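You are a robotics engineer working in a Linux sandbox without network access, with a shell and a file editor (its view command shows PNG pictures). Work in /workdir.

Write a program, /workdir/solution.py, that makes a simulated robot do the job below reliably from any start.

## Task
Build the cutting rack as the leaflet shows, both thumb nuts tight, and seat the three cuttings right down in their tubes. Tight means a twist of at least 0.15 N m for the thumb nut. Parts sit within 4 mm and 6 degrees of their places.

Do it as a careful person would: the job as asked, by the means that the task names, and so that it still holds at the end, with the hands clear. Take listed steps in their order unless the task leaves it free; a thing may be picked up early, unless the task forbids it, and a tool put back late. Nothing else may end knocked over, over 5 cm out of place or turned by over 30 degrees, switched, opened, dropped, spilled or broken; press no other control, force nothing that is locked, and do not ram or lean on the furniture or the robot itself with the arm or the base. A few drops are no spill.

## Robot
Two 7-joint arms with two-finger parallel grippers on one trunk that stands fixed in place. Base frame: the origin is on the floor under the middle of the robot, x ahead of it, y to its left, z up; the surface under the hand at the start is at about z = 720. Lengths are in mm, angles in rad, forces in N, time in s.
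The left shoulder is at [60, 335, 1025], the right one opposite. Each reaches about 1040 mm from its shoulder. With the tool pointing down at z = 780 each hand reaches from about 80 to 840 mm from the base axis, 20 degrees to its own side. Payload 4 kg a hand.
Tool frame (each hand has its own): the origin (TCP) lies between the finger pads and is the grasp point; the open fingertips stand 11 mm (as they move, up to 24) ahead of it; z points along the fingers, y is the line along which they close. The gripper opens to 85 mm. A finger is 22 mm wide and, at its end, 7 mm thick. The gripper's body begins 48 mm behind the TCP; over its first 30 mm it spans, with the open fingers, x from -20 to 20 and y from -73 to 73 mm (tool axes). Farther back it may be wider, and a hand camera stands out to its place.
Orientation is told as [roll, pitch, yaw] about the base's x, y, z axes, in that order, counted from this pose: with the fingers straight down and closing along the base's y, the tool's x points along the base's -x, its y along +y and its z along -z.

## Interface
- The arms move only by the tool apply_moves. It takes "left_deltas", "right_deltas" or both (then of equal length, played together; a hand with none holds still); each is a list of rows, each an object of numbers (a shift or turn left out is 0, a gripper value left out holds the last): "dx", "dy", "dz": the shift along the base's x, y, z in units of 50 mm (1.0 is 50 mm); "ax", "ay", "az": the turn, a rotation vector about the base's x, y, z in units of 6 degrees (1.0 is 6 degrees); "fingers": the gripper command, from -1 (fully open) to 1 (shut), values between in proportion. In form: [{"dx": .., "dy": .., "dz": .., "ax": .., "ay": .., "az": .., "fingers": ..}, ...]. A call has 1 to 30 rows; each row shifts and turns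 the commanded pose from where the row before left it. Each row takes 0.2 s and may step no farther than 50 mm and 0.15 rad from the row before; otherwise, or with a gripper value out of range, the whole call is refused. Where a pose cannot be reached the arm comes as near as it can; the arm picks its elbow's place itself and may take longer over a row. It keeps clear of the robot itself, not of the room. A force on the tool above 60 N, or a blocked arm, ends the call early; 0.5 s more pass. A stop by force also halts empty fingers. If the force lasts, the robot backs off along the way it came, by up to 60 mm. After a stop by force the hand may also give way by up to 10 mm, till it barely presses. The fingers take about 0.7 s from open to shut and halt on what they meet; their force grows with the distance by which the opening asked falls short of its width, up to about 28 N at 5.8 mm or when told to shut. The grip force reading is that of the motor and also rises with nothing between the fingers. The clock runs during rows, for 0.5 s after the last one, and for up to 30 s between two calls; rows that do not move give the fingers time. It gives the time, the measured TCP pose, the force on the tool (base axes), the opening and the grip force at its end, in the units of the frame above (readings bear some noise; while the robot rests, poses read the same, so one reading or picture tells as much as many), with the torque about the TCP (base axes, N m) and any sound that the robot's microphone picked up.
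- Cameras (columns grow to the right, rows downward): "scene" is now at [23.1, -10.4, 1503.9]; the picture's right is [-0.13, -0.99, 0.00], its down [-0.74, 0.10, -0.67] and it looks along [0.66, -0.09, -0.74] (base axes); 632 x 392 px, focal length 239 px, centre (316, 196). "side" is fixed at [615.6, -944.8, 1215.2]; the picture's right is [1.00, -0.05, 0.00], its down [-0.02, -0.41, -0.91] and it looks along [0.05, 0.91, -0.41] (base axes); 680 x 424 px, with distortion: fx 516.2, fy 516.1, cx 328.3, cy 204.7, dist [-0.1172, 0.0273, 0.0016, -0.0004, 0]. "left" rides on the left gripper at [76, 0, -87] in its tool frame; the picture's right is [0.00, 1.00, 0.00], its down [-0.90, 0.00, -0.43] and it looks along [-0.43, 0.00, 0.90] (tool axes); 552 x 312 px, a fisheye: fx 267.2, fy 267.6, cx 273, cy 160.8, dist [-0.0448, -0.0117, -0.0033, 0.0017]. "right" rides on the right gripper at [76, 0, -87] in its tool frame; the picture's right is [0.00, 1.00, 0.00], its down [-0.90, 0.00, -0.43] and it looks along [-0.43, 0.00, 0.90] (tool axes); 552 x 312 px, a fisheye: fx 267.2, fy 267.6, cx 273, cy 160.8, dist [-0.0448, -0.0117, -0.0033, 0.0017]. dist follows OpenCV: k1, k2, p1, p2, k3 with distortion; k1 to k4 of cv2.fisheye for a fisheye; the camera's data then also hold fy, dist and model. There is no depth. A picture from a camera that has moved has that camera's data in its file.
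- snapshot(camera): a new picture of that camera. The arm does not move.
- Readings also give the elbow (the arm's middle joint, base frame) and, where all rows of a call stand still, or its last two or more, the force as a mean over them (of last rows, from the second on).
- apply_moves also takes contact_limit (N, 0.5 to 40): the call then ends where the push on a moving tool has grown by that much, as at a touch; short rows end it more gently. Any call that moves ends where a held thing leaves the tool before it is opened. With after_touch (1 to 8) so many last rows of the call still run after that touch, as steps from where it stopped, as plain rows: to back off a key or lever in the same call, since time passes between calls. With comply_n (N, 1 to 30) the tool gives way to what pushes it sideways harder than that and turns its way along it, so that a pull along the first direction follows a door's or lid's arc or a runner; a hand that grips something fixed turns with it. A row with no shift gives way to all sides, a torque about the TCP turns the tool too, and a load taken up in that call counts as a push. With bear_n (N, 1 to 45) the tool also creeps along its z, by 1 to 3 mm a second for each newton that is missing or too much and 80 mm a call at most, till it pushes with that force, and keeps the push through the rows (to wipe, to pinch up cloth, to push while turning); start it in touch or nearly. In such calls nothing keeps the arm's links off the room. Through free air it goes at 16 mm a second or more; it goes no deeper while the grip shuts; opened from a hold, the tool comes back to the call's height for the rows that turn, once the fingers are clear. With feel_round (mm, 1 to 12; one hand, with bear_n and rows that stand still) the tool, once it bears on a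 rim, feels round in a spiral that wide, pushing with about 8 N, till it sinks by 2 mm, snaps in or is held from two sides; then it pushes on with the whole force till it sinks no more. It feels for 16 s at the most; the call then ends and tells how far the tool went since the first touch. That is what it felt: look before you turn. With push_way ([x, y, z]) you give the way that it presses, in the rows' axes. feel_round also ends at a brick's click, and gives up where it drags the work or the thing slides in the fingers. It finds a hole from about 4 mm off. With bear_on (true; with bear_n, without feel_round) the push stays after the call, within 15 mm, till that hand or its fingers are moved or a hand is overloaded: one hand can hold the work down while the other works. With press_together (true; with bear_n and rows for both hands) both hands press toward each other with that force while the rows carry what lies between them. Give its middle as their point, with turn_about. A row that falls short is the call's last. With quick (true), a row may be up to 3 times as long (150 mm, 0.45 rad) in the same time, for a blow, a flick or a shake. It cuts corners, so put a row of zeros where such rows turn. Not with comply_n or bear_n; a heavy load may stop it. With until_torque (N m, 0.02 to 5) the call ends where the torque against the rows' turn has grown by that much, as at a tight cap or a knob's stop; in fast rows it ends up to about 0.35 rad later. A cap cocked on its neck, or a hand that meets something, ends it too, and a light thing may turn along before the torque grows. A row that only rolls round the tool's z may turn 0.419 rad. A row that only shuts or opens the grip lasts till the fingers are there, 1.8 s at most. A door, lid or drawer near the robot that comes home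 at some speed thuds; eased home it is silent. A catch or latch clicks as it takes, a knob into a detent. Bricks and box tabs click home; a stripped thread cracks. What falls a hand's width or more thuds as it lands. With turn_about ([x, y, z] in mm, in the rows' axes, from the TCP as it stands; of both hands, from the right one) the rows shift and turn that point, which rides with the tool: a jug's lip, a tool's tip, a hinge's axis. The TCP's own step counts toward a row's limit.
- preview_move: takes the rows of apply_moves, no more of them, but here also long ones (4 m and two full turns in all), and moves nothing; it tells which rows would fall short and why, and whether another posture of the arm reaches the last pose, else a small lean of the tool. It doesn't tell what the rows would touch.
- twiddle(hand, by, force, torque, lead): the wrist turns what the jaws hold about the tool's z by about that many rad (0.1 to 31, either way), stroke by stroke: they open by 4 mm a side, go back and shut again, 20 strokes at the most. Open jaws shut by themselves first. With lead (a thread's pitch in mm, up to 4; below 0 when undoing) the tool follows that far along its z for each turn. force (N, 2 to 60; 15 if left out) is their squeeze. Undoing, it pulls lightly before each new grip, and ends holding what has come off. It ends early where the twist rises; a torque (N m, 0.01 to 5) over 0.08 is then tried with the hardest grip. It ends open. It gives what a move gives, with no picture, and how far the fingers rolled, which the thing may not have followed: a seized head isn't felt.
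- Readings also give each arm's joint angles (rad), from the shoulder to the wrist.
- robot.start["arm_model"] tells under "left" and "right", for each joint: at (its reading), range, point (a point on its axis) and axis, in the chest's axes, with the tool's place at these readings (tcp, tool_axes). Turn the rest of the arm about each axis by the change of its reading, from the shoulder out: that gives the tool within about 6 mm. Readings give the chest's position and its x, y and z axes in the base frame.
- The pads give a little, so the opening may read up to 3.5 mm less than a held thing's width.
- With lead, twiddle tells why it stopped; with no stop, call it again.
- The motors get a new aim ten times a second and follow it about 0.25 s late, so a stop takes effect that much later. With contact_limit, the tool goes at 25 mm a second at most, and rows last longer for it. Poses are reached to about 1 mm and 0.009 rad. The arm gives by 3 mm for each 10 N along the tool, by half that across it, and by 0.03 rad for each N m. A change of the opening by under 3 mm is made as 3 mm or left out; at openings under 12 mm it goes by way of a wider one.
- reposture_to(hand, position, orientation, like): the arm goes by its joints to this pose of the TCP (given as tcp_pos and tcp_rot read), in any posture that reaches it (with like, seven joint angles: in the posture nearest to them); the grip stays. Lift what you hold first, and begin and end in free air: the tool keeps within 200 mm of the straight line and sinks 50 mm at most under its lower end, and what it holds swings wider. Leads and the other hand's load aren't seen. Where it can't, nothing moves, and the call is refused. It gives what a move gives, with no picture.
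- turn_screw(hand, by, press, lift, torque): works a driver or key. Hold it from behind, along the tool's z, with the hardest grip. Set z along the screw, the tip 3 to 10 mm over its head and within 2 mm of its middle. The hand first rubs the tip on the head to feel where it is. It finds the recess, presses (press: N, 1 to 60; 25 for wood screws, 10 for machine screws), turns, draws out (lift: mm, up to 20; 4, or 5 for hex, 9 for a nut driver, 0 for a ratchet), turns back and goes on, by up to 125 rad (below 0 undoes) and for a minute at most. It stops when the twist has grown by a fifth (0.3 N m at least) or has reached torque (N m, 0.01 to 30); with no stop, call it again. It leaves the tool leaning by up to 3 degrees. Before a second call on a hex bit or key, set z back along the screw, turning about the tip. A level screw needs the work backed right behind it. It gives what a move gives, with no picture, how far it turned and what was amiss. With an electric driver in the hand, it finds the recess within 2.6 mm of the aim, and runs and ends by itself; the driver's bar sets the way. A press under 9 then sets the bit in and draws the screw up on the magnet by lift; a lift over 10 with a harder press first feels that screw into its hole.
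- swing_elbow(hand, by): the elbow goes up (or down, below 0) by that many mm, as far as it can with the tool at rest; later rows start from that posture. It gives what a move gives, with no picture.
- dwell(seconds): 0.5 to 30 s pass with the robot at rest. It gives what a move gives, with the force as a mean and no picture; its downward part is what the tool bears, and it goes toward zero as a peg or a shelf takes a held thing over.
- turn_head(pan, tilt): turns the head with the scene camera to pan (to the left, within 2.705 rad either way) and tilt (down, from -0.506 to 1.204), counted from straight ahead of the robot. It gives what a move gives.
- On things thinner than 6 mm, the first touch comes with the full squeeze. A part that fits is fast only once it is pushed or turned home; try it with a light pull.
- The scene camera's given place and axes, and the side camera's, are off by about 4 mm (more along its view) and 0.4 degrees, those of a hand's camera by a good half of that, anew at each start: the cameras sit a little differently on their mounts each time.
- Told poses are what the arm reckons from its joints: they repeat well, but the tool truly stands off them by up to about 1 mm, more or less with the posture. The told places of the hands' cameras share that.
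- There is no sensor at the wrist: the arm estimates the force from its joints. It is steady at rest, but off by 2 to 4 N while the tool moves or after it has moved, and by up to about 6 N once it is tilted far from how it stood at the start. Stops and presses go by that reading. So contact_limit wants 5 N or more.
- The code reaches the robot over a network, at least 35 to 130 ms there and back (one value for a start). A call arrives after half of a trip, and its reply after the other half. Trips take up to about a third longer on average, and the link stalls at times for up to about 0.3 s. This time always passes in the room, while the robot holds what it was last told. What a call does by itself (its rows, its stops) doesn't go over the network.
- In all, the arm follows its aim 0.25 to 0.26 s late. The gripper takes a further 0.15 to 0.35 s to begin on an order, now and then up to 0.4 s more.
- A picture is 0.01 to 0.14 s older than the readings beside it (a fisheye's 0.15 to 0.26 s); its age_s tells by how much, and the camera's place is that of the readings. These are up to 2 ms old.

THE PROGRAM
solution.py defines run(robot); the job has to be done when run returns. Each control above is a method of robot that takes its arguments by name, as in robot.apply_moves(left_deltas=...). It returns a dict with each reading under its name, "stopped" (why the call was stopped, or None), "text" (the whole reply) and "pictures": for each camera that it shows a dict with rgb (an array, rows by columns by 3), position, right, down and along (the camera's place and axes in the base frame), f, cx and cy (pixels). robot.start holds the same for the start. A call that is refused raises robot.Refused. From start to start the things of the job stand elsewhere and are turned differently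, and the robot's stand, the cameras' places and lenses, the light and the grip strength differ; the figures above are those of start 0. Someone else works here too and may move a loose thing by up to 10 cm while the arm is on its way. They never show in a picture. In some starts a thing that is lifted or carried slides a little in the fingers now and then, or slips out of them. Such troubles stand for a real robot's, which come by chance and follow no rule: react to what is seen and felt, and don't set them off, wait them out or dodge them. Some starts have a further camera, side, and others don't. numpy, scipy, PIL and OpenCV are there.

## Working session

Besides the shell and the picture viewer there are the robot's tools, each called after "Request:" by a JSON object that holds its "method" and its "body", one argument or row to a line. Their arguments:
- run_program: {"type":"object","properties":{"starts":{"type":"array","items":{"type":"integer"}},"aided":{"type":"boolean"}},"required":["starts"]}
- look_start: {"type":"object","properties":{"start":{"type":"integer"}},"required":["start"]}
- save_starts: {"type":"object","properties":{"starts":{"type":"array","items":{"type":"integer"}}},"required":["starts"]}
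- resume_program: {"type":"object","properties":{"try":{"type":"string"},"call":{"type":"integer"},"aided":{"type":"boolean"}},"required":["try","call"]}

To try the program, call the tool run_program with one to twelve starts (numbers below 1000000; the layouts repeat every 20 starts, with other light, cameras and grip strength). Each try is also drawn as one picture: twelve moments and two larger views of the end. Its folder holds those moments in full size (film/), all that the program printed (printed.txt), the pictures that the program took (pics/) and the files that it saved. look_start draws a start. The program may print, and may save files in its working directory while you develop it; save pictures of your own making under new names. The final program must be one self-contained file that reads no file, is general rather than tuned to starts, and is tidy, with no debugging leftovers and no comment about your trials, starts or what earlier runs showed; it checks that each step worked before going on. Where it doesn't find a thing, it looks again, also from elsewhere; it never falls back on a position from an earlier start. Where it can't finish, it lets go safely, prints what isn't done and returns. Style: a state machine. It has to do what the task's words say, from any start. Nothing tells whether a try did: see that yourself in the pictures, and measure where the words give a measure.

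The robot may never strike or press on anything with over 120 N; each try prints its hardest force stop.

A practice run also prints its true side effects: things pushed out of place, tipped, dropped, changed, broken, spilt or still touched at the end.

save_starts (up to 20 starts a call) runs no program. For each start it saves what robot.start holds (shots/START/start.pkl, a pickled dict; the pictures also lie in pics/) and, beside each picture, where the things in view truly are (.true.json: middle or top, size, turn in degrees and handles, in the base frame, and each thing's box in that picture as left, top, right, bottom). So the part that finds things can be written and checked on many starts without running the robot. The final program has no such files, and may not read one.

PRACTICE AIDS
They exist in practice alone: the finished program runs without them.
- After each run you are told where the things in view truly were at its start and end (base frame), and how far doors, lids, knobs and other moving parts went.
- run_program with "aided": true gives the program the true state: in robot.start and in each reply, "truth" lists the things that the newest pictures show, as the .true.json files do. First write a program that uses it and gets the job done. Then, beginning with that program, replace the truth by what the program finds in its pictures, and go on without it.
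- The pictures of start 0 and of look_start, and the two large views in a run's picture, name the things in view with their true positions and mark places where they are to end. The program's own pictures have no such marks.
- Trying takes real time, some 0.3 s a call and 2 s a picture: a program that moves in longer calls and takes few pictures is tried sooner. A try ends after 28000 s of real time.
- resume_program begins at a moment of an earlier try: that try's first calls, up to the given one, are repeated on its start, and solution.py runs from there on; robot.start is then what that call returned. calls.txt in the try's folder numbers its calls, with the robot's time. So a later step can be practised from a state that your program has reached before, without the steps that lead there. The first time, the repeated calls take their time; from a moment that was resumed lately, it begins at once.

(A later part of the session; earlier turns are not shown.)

```bash
cd /workdir; python3 -c "
import json,glob,pickle
for s in range(20):
    T={}
    for f in glob.glob(f'shots/{s}/pics/*.true.json'):
        for t in json.load(open(f))['things']:
            T[(t['name'],tuple(t.get('centre',t.get('top',[0]))))]=t
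    d=pickle.load(open(f'shots/{s}/start.pkl','rb'))
    print('start',s,list(d['pictures']),d['left_tcp_pos'],d['right_tcp_pos'],d['head pan, tilt'],d['chest position'])
    if s<7: continue
    for k,t in sorted(T.items()):
        if 'size' in t: print('   ',t['name'],t['centre'],t['size'],t['yaw'],t['tilt'], {a:b for a,b in t.items() if a not in('name','centre','size','yaw','tilt','foot_top_z','box')} or '')
        else: print('   ',t)
" 
```

```text
start 0 ['scene', 'right', 'left', 'side'] [435.7, 148.6, 1053.4] [534.8, -327.8, 981.7] [-0.131, 0.836] [0.0, 0.1, 1024.7]
start 1 ['scene', 'right', 'left', 'side'] [516.5, 170.4, 1026.3] [463.1, -284.6, 1021.8] [-0.148, 0.85] [-0.2, -0.0, 1025.0]
start 2 ['scene', 'right', 'left', 'side'] [453.8, 72.7, 1025.8] [449.7, -304.9, 1040.8] [0.026, 0.656] [-0.0, 0.1, 1024.8]
start 3 ['scene', 'right', 'left', 'side'] [532.4, 111.1, 1015.4] [455.5, -296.8, 1023.7] [-0.129, 0.845] [-0.0, -0.2, 1024.8]
start 4 ['scene', 'right', 'left', 'side'] [437.4, 142.2, 1066.7] [568.1, -354.8, 979.7] [-0.152, 0.812] [-0.1, 0.2, 1024.9]
start 5 ['scene', 'right', 'left', 'side'] [433.6, 153.0, 1076.6] [472.1, -345.9, 1009.0] [-0.126, 0.845] [-0.1, -0.0, 1024.7]
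start 6 ['scene', 'right', 'left', 'side'] [536.2, 86.9, 1012.4] [468.2, -275.4, 1058.5] [-0.115, 0.838] [-0.1, 0.1, 1024.8]
start 7 ['scene', 'right', 'left', 'side'] [434.1, 150.3, 1060.5] [346.5, -706.1, 1002.3] [-0.176, 0.927] [0.1, 0.1, 1024.7]
    {'name': 'clip jar lid', 'centre': [475.0, -965.0, 879.0], 'handles': [[441.0, -963.0, 850.0]], 'moves': 'turns', 'axis': [-0.03, -1.0, 0.0], 'pivot': [508.0, -966.0, 921.0], 'now': 220.0, 'shut_open': [0.0, 220.0]}
    ivy cutting [612.0, -362.0, 779.0] [38.0, 34.0, 91.0] -90.0 0 
    marble pebble [320.0, -953.0, 768.0] [29.0, 18.0, 15.0] 7.0 0 
    nerve plant cutting [613.0, -432.0, 775.0] [37.0, 31.0, 85.0] -90.0 0 
    peperomia cutting [615.0, -295.0, 780.0] [40.0, 30.0, 94.0] -90.0 0 
    plant guide card [107.0, -883.0, 829.0] [105.0, 65.0, 136.0] -174.0 0 
    plant guide card [525.0, -881.0, 829.0] [105.0, 65.0, 136.0] -158.0 0 
    plastic beaker [379.0, -944.0, 801.0] [73.0, 69.0, 82.0] -180.0 0 
    rack upright [703.0, 160.0, 777.0] [14.0, 64.0, 91.0] -90.0 0 
    rack upright [703.0, 235.0, 777.0] [14.0, 64.0, 91.0] -90.0 0 
    rooting tube [698.0, -428.0, 778.0] [24.0, 24.0, 92.0] -90.0 0 
    rooting tube [698.0, -359.0, 778.0] [24.0, 24.0, 92.0] -90.0 0 
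    rooting tube [698.0, -290.0, 778.0] [24.0, 24.0, 92.0] -90.0 0 
    thumb nut [608.0, 160.0, 739.0] [24.0, 24.0, 15.0] -90.0 0 
    thumb nut [608.0, 235.0, 739.0] [24.0, 24.0, 15.0] -90.0 0 
    tube rail [848.0, -75.0, 749.0] [212.0, 42.0, 10.0] -90.0 0 
start 8 ['scene', 'right', 'left', 'side'] [528.3, 129.2, 1002.5] [346.5, -706.0, 994.0] [-0.202, 0.668] [0.2, -0.1, 1024.9]
    {'name': 'clip jar lid', 'centre': [475.0, -965.0, 879.0], 'handles': [[441.0, -963.0, 850.0]], 'moves': 'turns', 'axis': [-0.03, -1.0, 0.0], 'pivot': [508.0, -966.0, 921.0], 'now': 220.0, 'shut_open': [0.0, 220.0]}
    ivy cutting [612.0, -362.0, 779.0] [38.0, 34.0, 91.0] -90.0 0 
    marble pebble [320.0, -953.0, 768.0] [29.0, 18.0, 15.0] 7.0 0 
    nerve plant cutting [613.0, -432.0, 775.0] [37.0, 31.0, 85.0] -90.0 0 
    peperomia cutting [615.0, -295.0, 780.0] [40.0, 30.0, 94.0] -90.0 0 
    plant guide card [107.0, -883.0, 829.0] [105.0, 65.0, 136.0] -174.0 0 
    plant guide card [525.0, -881.0, 829.0] [105.0, 65.0, 136.0] -158.0 0 
    plastic beaker [379.0, -944.0, 801.0] [73.0, 69.0, 82.0] -180.0 0 
    rack upright [703.0, 160.0, 777.0] [14.0, 64.0, 91.0] -90.0 0 
    rack upright [703.0, 235.0, 777.0] [14.0, 64.0, 91.0] -90.0 0 
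    rooting tube [698.0, -428.0, 778.0] [24.0, 24.0, 92.0] -90.0 0 
    rooting tube [698.0, -359.0, 778.0] [24.0, 24.0, 92.0] -90.0 0 
    rooting tube [698.0, -290.0, 778.0] [24.0, 24.0, 92.0] -90.0 0 
    thumb nut [608.0, 160.0, 739.0] [24.0, 24.0, 15.0] -90.0 0 
    thumb nut [608.0, 235.0, 739.0] [24.0, 24.0, 15.0] -90.0 0 
    tube rail [848.0, -75.0, 749.0] [212.0, 42.0, 10.0] -90.0 0 
start 9 ['scene', 'right', 'left', 'side'] [513.4, 178.6, 1012.1] [562.6, -310.7, 979.1] [-0.157, 0.838] [-0.1, 0.1, 1024.9]
    cutting rack base [718.0, -75.0, 742.0] [224.0, 80.0, 20.0] -90.0 0 
    cutting rack board [728.0, -75.0, 749.0] [780.0, 320.0, 59.0] -90.0 0 
    ivy cutting [612.0, -362.0, 779.0] [38.0, 34.0, 91.0] -90.0 0 
    nerve plant cutting [613.0, -432.0, 775.0] [37.0, 31.0, 85.0] -90.0 0 
    peperomia cutting [615.0, -295.0, 780.0] [40.0, 30.0, 94.0] -90.0 0 
    rack upright [703.0, 160.0, 777.0] [14.0, 64.0, 91.0] -90.0 0 
    rack upright [703.0, 235.0, 777.0] [14.0, 64.0, 91.0] -90.0 0 
    rooting tube [698.0, -428.0, 778.0] [24.0, 24.0, 92.0] -90.0 0 
    rooting tube [698.0, -359.0, 778.0] [24.0, 24.0, 92.0] -90.0 0 
    rooting tube [698.0, -290.0, 778.0] [24.0, 24.0, 92.0] -90.0 0 
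    thumb nut [608.0, 160.0, 739.0] [24.0, 24.0, 15.0] -90.0 0 
    thumb nut [608.0, 235.0, 739.0] [24.0, 24.0, 15.0] -90.0 0 
    tube rail [848.0, -75.0, 749.0] [212.0, 42.0, 10.0] -90.0 0 
start 10 ['scene', 'right', 'left', 'side'] [435.4, 149.1, 1056.0] [568.6, -405.8, 1006.0] [-0.089, 0.822] [-0.1, -0.0, 1024.7]
    cutting rack base [718.0, -75.0, 742.0] [224.0, 80.0, 20.0] -90.0 0 
    ivy cutting [612.0, -363.0, 779.0] [38.0, 34.0, 91.0] -90.0 0 
    nerve plant cutting [613.0, -432.0, 775.0] [37.0, 31.0, 85.0] -90.0 0 
    peperomia cutting [615.0, -296.0, 780.0] [40.0, 30.0, 94.0] -90.0 0 
    rack upright [703.0, 160.0, 777.0] [14.0, 64.0, 91.0] -90.0 0 
    rack upright [703.0, 235.0, 777.0] [14.0, 64.0, 91.0] -90.0 0 
    rooting tube [698.0, -428.0, 778.0] [24.0, 24.0, 92.0] -90.0 0 
    rooting tube [698.0, -359.0, 778.0] [24.0, 24.0, 92.0] -90.0 0 
    rooting tube [698.0, -290.0, 778.0] [24.0, 24.0, 92.0] -90.0 0 
    thumb nut [608.0, 160.0, 739.0] [24.0, 24.0, 15.0] -90.0 0 
    thumb nut [608.0, 235.0, 739.0] [24.0, 24.0, 15.0] -90.0 0 
    tube rail [848.0, -75.0, 749.0] [212.0, 42.0, 10.0] -90.0 0 
start 11 ['scene', 'right', 'left', 'side'] [525.6, 136.8, 989.7] [535.2, -294.8, 980.1] [-0.253, 0.665] [-0.1, -0.1, 1024.8]
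    cutting rack base [718.0, -75.0, 742.0] [224.0, 80.0, 20.0] -90.0 0 
    cutting rack board [728.0, -75.0, 749.0] [780.0, 320.0, 59.0] -90.0 0 
    ivy cutting [612.0, -362.0, 779.0] [38.0, 34.0, 91.0] -90.0 0 
    nerve plant cutting [613.0, -432.0, 775.0] [37.0, 31.0, 85.0] -90.0 0 
    peperomia cutting [615.0, -295.0, 780.0] [40.0, 30.0, 94.0] -90.0 0 
    rack upright [703.0, 160.0, 777.0] [14.0, 64.0, 91.0] -90.0 0 
    rack upright [703.0, 235.0, 777.0] [14.0, 64.0, 91.0] -90.0 0 
    rooting tube [698.0, -428.0, 778.0] [24.0, 24.0, 92.0] -90.0 0 
    rooting tube [698.0, -359.0, 778.0] [24.0, 24.0, 92.0] -90.0 0 
    rooting tube [698.0, -290.0, 778.0] [24.0, 24.0, 92.0] -90.0 0 
    thumb nut [608.0, 160.0, 739.0] [24.0, 24.0, 15.0] -90.0 0 
    thumb nut [608.0, 235.0, 739.0] [24.0, 24.0, 15.0] -90.0 0 
    tube rail [848.0, -75.0, 749.0] [212.0, 42.0, 10.0] -90.0 0 
start 12 ['scene', 'right', 'left', 'side'] [530.5, 119.1, 981.3] [498.9, -331.4, 1013.0] [-0.143, 0.838] [0.1, 0.1, 1024.7]
    cutting rack base [718.0, -75.0, 742.0] [224.0, 80.0, 20.0] -90.0 0 
    cutting rack board [728.0, -75.0, 749.0] [780.0, 320.0, 59.0] -90.0 0 
    ivy cutting [612.0, -362.0, 779.0] [38.0, 34.0, 91.0] -90.0 0 
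    nerve plant cutting [613.0, -432.0, 775.0] [37.0, 31.0, 85.0] -90.0 0 
    peperomia cutting [615.0, -295.0, 780.0] [40.0, 30.0, 94.0] -90.0 0 
    rack upright [703.0, 160.0, 777.0] [14.0, 64.0, 91.0] -90.0 0 
    rack upright [703.0, 235.0, 777.0] [14.0, 64.0, 91.0] -90.0 0 
    rooting tube [698.0, -428.0, 778.0] [24.0, 24.0, 92.0] -90.0 0 
    rooting tube [698.0, -359.0, 778.0] [24.0, 24.0, 92.0] -90.0 0 
    rooting tube [698.0, -290.0, 778.0] [24.0, 24.0, 92.0] -90.0 0 
    thumb nut [608.0, 160.0, 739.0] [24.0, 24.0, 15.0] -90.0 0 
    thumb nut [608.0, 235.0, 739.0] [24.0, 24.0, 15.0] -90.0 0 
    tube rail [848.0, -75.0, 749.0] [212.0, 42.0, 10.0] -90.0 0 
start 13 ['scene', 'right', 'left', 'side'] [448.8, 100.0, 1078.5] [528.9, -337.4, 1009.8] [-0.093, 0.841] [-0.2, -0.1, 1024.8]
    cutting rack base [718.0, -75.0, 742.0] [224.0, 80.0, 20.0] -90.0 0 
    cutting rack board [728.0, -75.0, 749.0] [780.0, 320.0, 59.0] -90.0 0 
    ivy cutting [612.0, -363.0, 779.0] [38.0, 34.0, 91.0] -90.0 0 
    nerve plant cutting [613.0, -432.0, 775.0] [37.0, 31.0, 85.0] -90.0 0 
    peperomia cutting [615.0, -296.0, 780.0] [40.0, 30.0, 94.0] -90.0 0 
    rack upright [703.0, 160.0, 777.0] [14.0, 64.0, 91.0] -90.0 0 
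    rack upright [703.0, 235.0, 777.0] [14.0, 64.0, 91.0] -90.0 0 
    rooting tube [698.0, -428.0, 778.0] [24.0, 24.0, 92.0] -90.0 0 
    rooting tube [698.0, -359.0, 778.0] [24.0, 24.0, 92.0] -90.0 0 
    rooting tube [698.0, -290.0, 778.0] [24.0, 24.0, 92.0] -90.0 0 
    thumb nut [608.0, 160.0, 739.0] [24.0, 24.0, 15.0] -90.0 0 
    thumb nut [608.0, 235.0, 739.0] [24.0, 24.0, 15.0] -90.0 0 
    tube rail [848.0, -75.0, 749.0] [212.0, 42.0, 10.0] -90.0 0 
start 14 ['scene', 'right', 'left', 'side'] [433.8, 152.7, 1065.2] [553.1, -294.9, 982.0] [-0.113, 0.648] [0.0, 0.1, 1024.7]
    cutting rack base [718.0, -75.0, 742.0] [224.0, 80.0, 20.0] -90.0 0 
    cutting rack board [728.0, -75.0, 749.0] [780.0, 320.0, 59.0] -90.0 0 
    ivy cutting [612.0, -362.0, 779.0] [38.0, 34.0, 91.0] -90.0 0 
    nerve plant cutting [613.0, -432.0, 775.0] [37.0, 31.0, 85.0] -90.0 0 
    peperomia cutting [615.0, -295.0, 780.0] [40.0, 30.0, 94.0] -90.0 0 
    rack upright [703.0, 160.0, 777.0] [14.0, 64.0, 91.0] -90.0 0 
    rack upright [703.0, 235.0, 777.0] [14.0, 64.0, 91.0] -90.0 0 
    rooting tube [698.0, -428.0, 778.0] [24.0, 24.0, 92.0] -90.0 0 
    rooting tube [698.0, -359.0, 778.0] [24.0, 24.0, 92.0] -90.0 0 
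    rooting tube [698.0, -290.0, 778.0] [24.0, 24.0, 92.0] -90.0 0 
    thumb nut [608.0, 160.0, 739.0] [24.0, 24.0, 15.0] -90.0 0 
    thumb nut [608.0, 235.0, 739.0] [24.0, 24.0, 15.0] -90.0 0 
    tube rail [848.0, -75.0, 749.0] [212.0, 42.0, 10.0] -90.0 0 
start 15 ['scene', 'right', 'left', 'side'] [448.6, 100.6, 1081.0] [503.0, -346.5, 997.3] [-0.305, 0.897] [0.1, 0.2, 1024.7]
    cutting rack base [718.0, -75.0, 742.0] [224.0, 80.0, 20.0] -90.0 0 
    cutting rack board [728.0, -75.0, 749.0] [780.0, 320.0, 59.0] -90.0 0 
    ivy cutting [612.0, -363.0, 779.0] [38.0, 34.0, 91.0] -90.0 0 
    nerve plant cutting [613.0, -432.0, 775.0] [37.0, 31.0, 85.0] -90.0 0 
    peperomia cutting [615.0, -296.0, 780.0] [40.0, 30.0, 94.0] -90.0 0 
    rack upright [703.0, 160.0, 777.0] [14.0, 64.0, 91.0] -90.0 0 
    rack upright [703.0, 235.0, 777.0] [14.0, 64.0, 91.0] -90.0 0 
    rooting tube [698.0, -428.0, 778.0] [24.0, 24.0, 92.0] -90.0 0 
    rooting tube [698.0, -359.0, 778.0] [24.0, 24.0, 92.0] -90.0 0 
    rooting tube [698.0, -290.0, 778.0] [24.0, 24.0, 92.0] -90.0 0 
    thumb nut [608.0, 160.0, 739.0] [24.0, 24.0, 15.0] -90.0 0 
    thumb nut [608.0, 235.0, 739.0] [24.0, 24.0, 15.0] -90.0 0 
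    tube rail [848.0, -75.0, 749.0] [212.0, 42.0, 10.0] -90.0 0 
start 16 ['scene', 'right', 'left', 'side'] [450.6, 93.4, 1050.4] [467.1, -279.1, 1038.4] [-0.274, 0.871] [0.1, -0.1, 1024.8]
    cutting rack base [718.0, -75.0, 742.0] [224.0, 80.0, 20.0] -90.0 0 
    cutting rack board [728.0, -75.0, 749.0] [780.0, 320.0, 59.0] -90.0 0 
    ivy cutting [612.0, -363.0, 779.0] [38.0, 34.0, 91.0] -90.0 0 
    nerve plant cutting [613.0, -432.0, 775.0] [37.0, 31.0, 85.0] -90.0 0 
    peperomia cutting [615.0, -296.0, 780.0] [40.0, 30.0, 94.0] -90.0 0 
    rack upright [703.0, 160.0, 777.0] [14.0, 64.0, 91.0] -90.0 0 
    rack upright [703.0, 235.0, 777.0] [14.0, 64.0, 91.0] -90.0 0 
    rooting tube [698.0, -428.0, 778.0] [24.0, 24.0, 92.0] -90.0 0 
    rooting tube [698.0, -359.0, 778.0] [24.0, 24.0, 92.0] -90.0 0 
    rooting tube [698.0, -290.0, 778.0] [24.0, 24.0, 92.0] -90.0 0 
    thumb nut [608.0, 160.0, 739.0] [24.0, 24.0, 15.0] -90.0 0 
    thumb nut [608.0, 235.0, 739.0] [24.0, 24.0, 15.0] -90.0 0 
    tube rail [848.0, -75.0, 749.0] [212.0, 42.0, 10.0] -90.0 0 
start 17 ['scene', 'right', 'left', 'side'] [449.6, 97.6, 1057.9] [346.6, -706.0, 995.9] [-0.267, 1.072] [-0.1, -0.1, 1024.7]
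    {'name': 'clip jar lid', 'centre': [475.0, -965.0, 879.0], 'handles': [[441.0, -963.0, 850.0]], 'moves': 'turns', 'axis': [-0.03, -1.0, 0.0], 'pivot': [508.0, -966.0, 921.0], 'now': 220.0, 'shut_open': [0.0, 220.0]}
    ivy cutting [612.0, -362.0, 779.0] [38.0, 34.0, 91.0] -90.0 0 
    marble pebble [320.0, -953.0, 768.0] [29.0, 18.0, 15.0] 7.0 0 
    nerve plant cutting [613.0, -432.0, 775.0] [37.0, 31.0, 85.0] -90.0 0 
    peperomia cutting [615.0, -295.0, 780.0] [40.0, 30.0, 94.0] -90.0 0 
    plant guide card [107.0, -883.0, 829.0] [105.0, 65.0, 136.0] -174.0 0 
    plant guide card [525.0, -881.0, 829.0] [105.0, 65.0, 136.0] -158.0 0 
    plastic beaker [379.0, -944.0, 801.0] [73.0, 69.0, 82.0] -180.0 0 
    rack upright [703.0, 160.0, 777.0] [14.0, 64.0, 91.0] -90.0 0 
    rack upright [703.0, 235.0, 777.0] [14.0, 64.0, 91.0] -90.0 0 
    rooting tube [698.0, -428.0, 778.0] [24.0, 24.0, 92.0] -90.0 0 
    rooting tube [698.0, -359.0, 778.0] [24.0, 24.0, 92.0] -90.0 0 
    rooting tube [698.0, -290.0, 778.0] [24.0, 24.0, 92.0] -90.0 0 
    thumb nut [608.0, 160.0, 739.0] [24.0, 24.0, 15.0] -90.0 0 
    thumb nut [608.0, 235.0, 739.0] [24.0, 24.0, 15.0] -90.0 0 
    tube rail [848.0, -75.0, 749.0] [212.0, 42.0, 10.0] -90.0 0 
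start 18 ['scene', 'right', 'left', 'side'] [534.6, 99.8, 992.8] [481.6, -252.8, 1070.6] [-0.08, 0.838] [0.1, -0.2, 1024.8]
    cutting rack base [718.0, -75.0, 742.0] [224.0, 80.0, 20.0] -90.0 0 
    cutting rack board [728.0, -75.0, 749.0] [780.0, 320.0, 59.0] -90.0 0 
    ivy cutting [612.0, -363.0, 779.0] [38.0, 34.0, 91.0] -90.0 0 
    nerve plant cutting [613.0, -432.0, 775.0] [37.0, 31.0, 85.0] -90.0 0 
    peperomia cutting [615.0, -296.0, 780.0] [40.0, 30.0, 94.0] -90.0 0 
    rack upright [703.0, 160.0, 777.0] [14.0, 64.0, 91.0] -90.0 0 
    rack upright [703.0, 235.0, 777.0] [14.0, 64.0, 91.0] -90.0 0 
    rooting tube [698.0, -428.0, 778.0] [24.0, 24.0, 92.0] -90.0 0 
    rooting tube [698.0, -359.0, 778.0] [24.0, 24.0, 92.0] -90.0 0 
    rooting tube [698.0, -290.0, 778.0] [24.0, 24.0, 92.0] -90.0 0 
    thumb nut [608.0, 160.0, 739.0] [24.0, 24.0, 15.0] -90.0 0 
    thumb nut [608.0, 235.0, 739.0] [24.0, 24.0, 15.0] -90.0 0 
    tube rail [848.0, -75.0, 749.0] [212.0, 42.0, 10.0] -90.0 0 
start 19 ['scene', 'right', 'left', 'side'] [451.0, 90.9, 1033.2] [559.4, -418.4, 1011.6] [-0.129, 0.845] [-0.2, -0.1, 1025.0]
    cutting rack base [718.0, -75.0, 742.0] [224.0, 80.0, 20.0] -90.0 0 
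    cutting rack board [728.0, -75.0, 749.0] [780.0, 320.0, 59.0] -90.0 0 
    ivy cutting [612.0, -363.0, 779.0] [38.0, 34.0, 91.0] -90.0 0 
    nerve plant cutting [613.0, -432.0, 775.0] [37.0, 31.0, 85.0] -90.0 0 
    peperomia cutting [615.0, -296.0, 780.0] [40.0, 30.0, 94.0] -90.0 0 
    rack upright [703.0, 160.0, 777.0] [14.0, 64.0, 91.0] -90.0 0 
    rack upright [703.0, 235.0, 777.0] [14.0, 64.0, 91.0] -90.0 0 
    rooting tube [698.0, -428.0, 778.0] [24.0, 24.0, 92.0] -90.0 0 
    rooting tube [698.0, -359.0, 778.0] [24.0, 24.0, 92.0] -90.0 0 
    rooting tube [698.0, -290.0, 778.0] [24.0, 24.0, 92.0] -90.0 0 
    thumb nut [608.0, 160.0, 739.0] [24.0, 24.0, 15.0] -90.0 0 
    thumb nut [608.0, 235.0, 739.0] [24.0, 24.0, 15.0] -90.0 0 
    tube rail [848.0, -75.0, 749.0] [212.0, 42.0, 10.0] -90.0 0 
```

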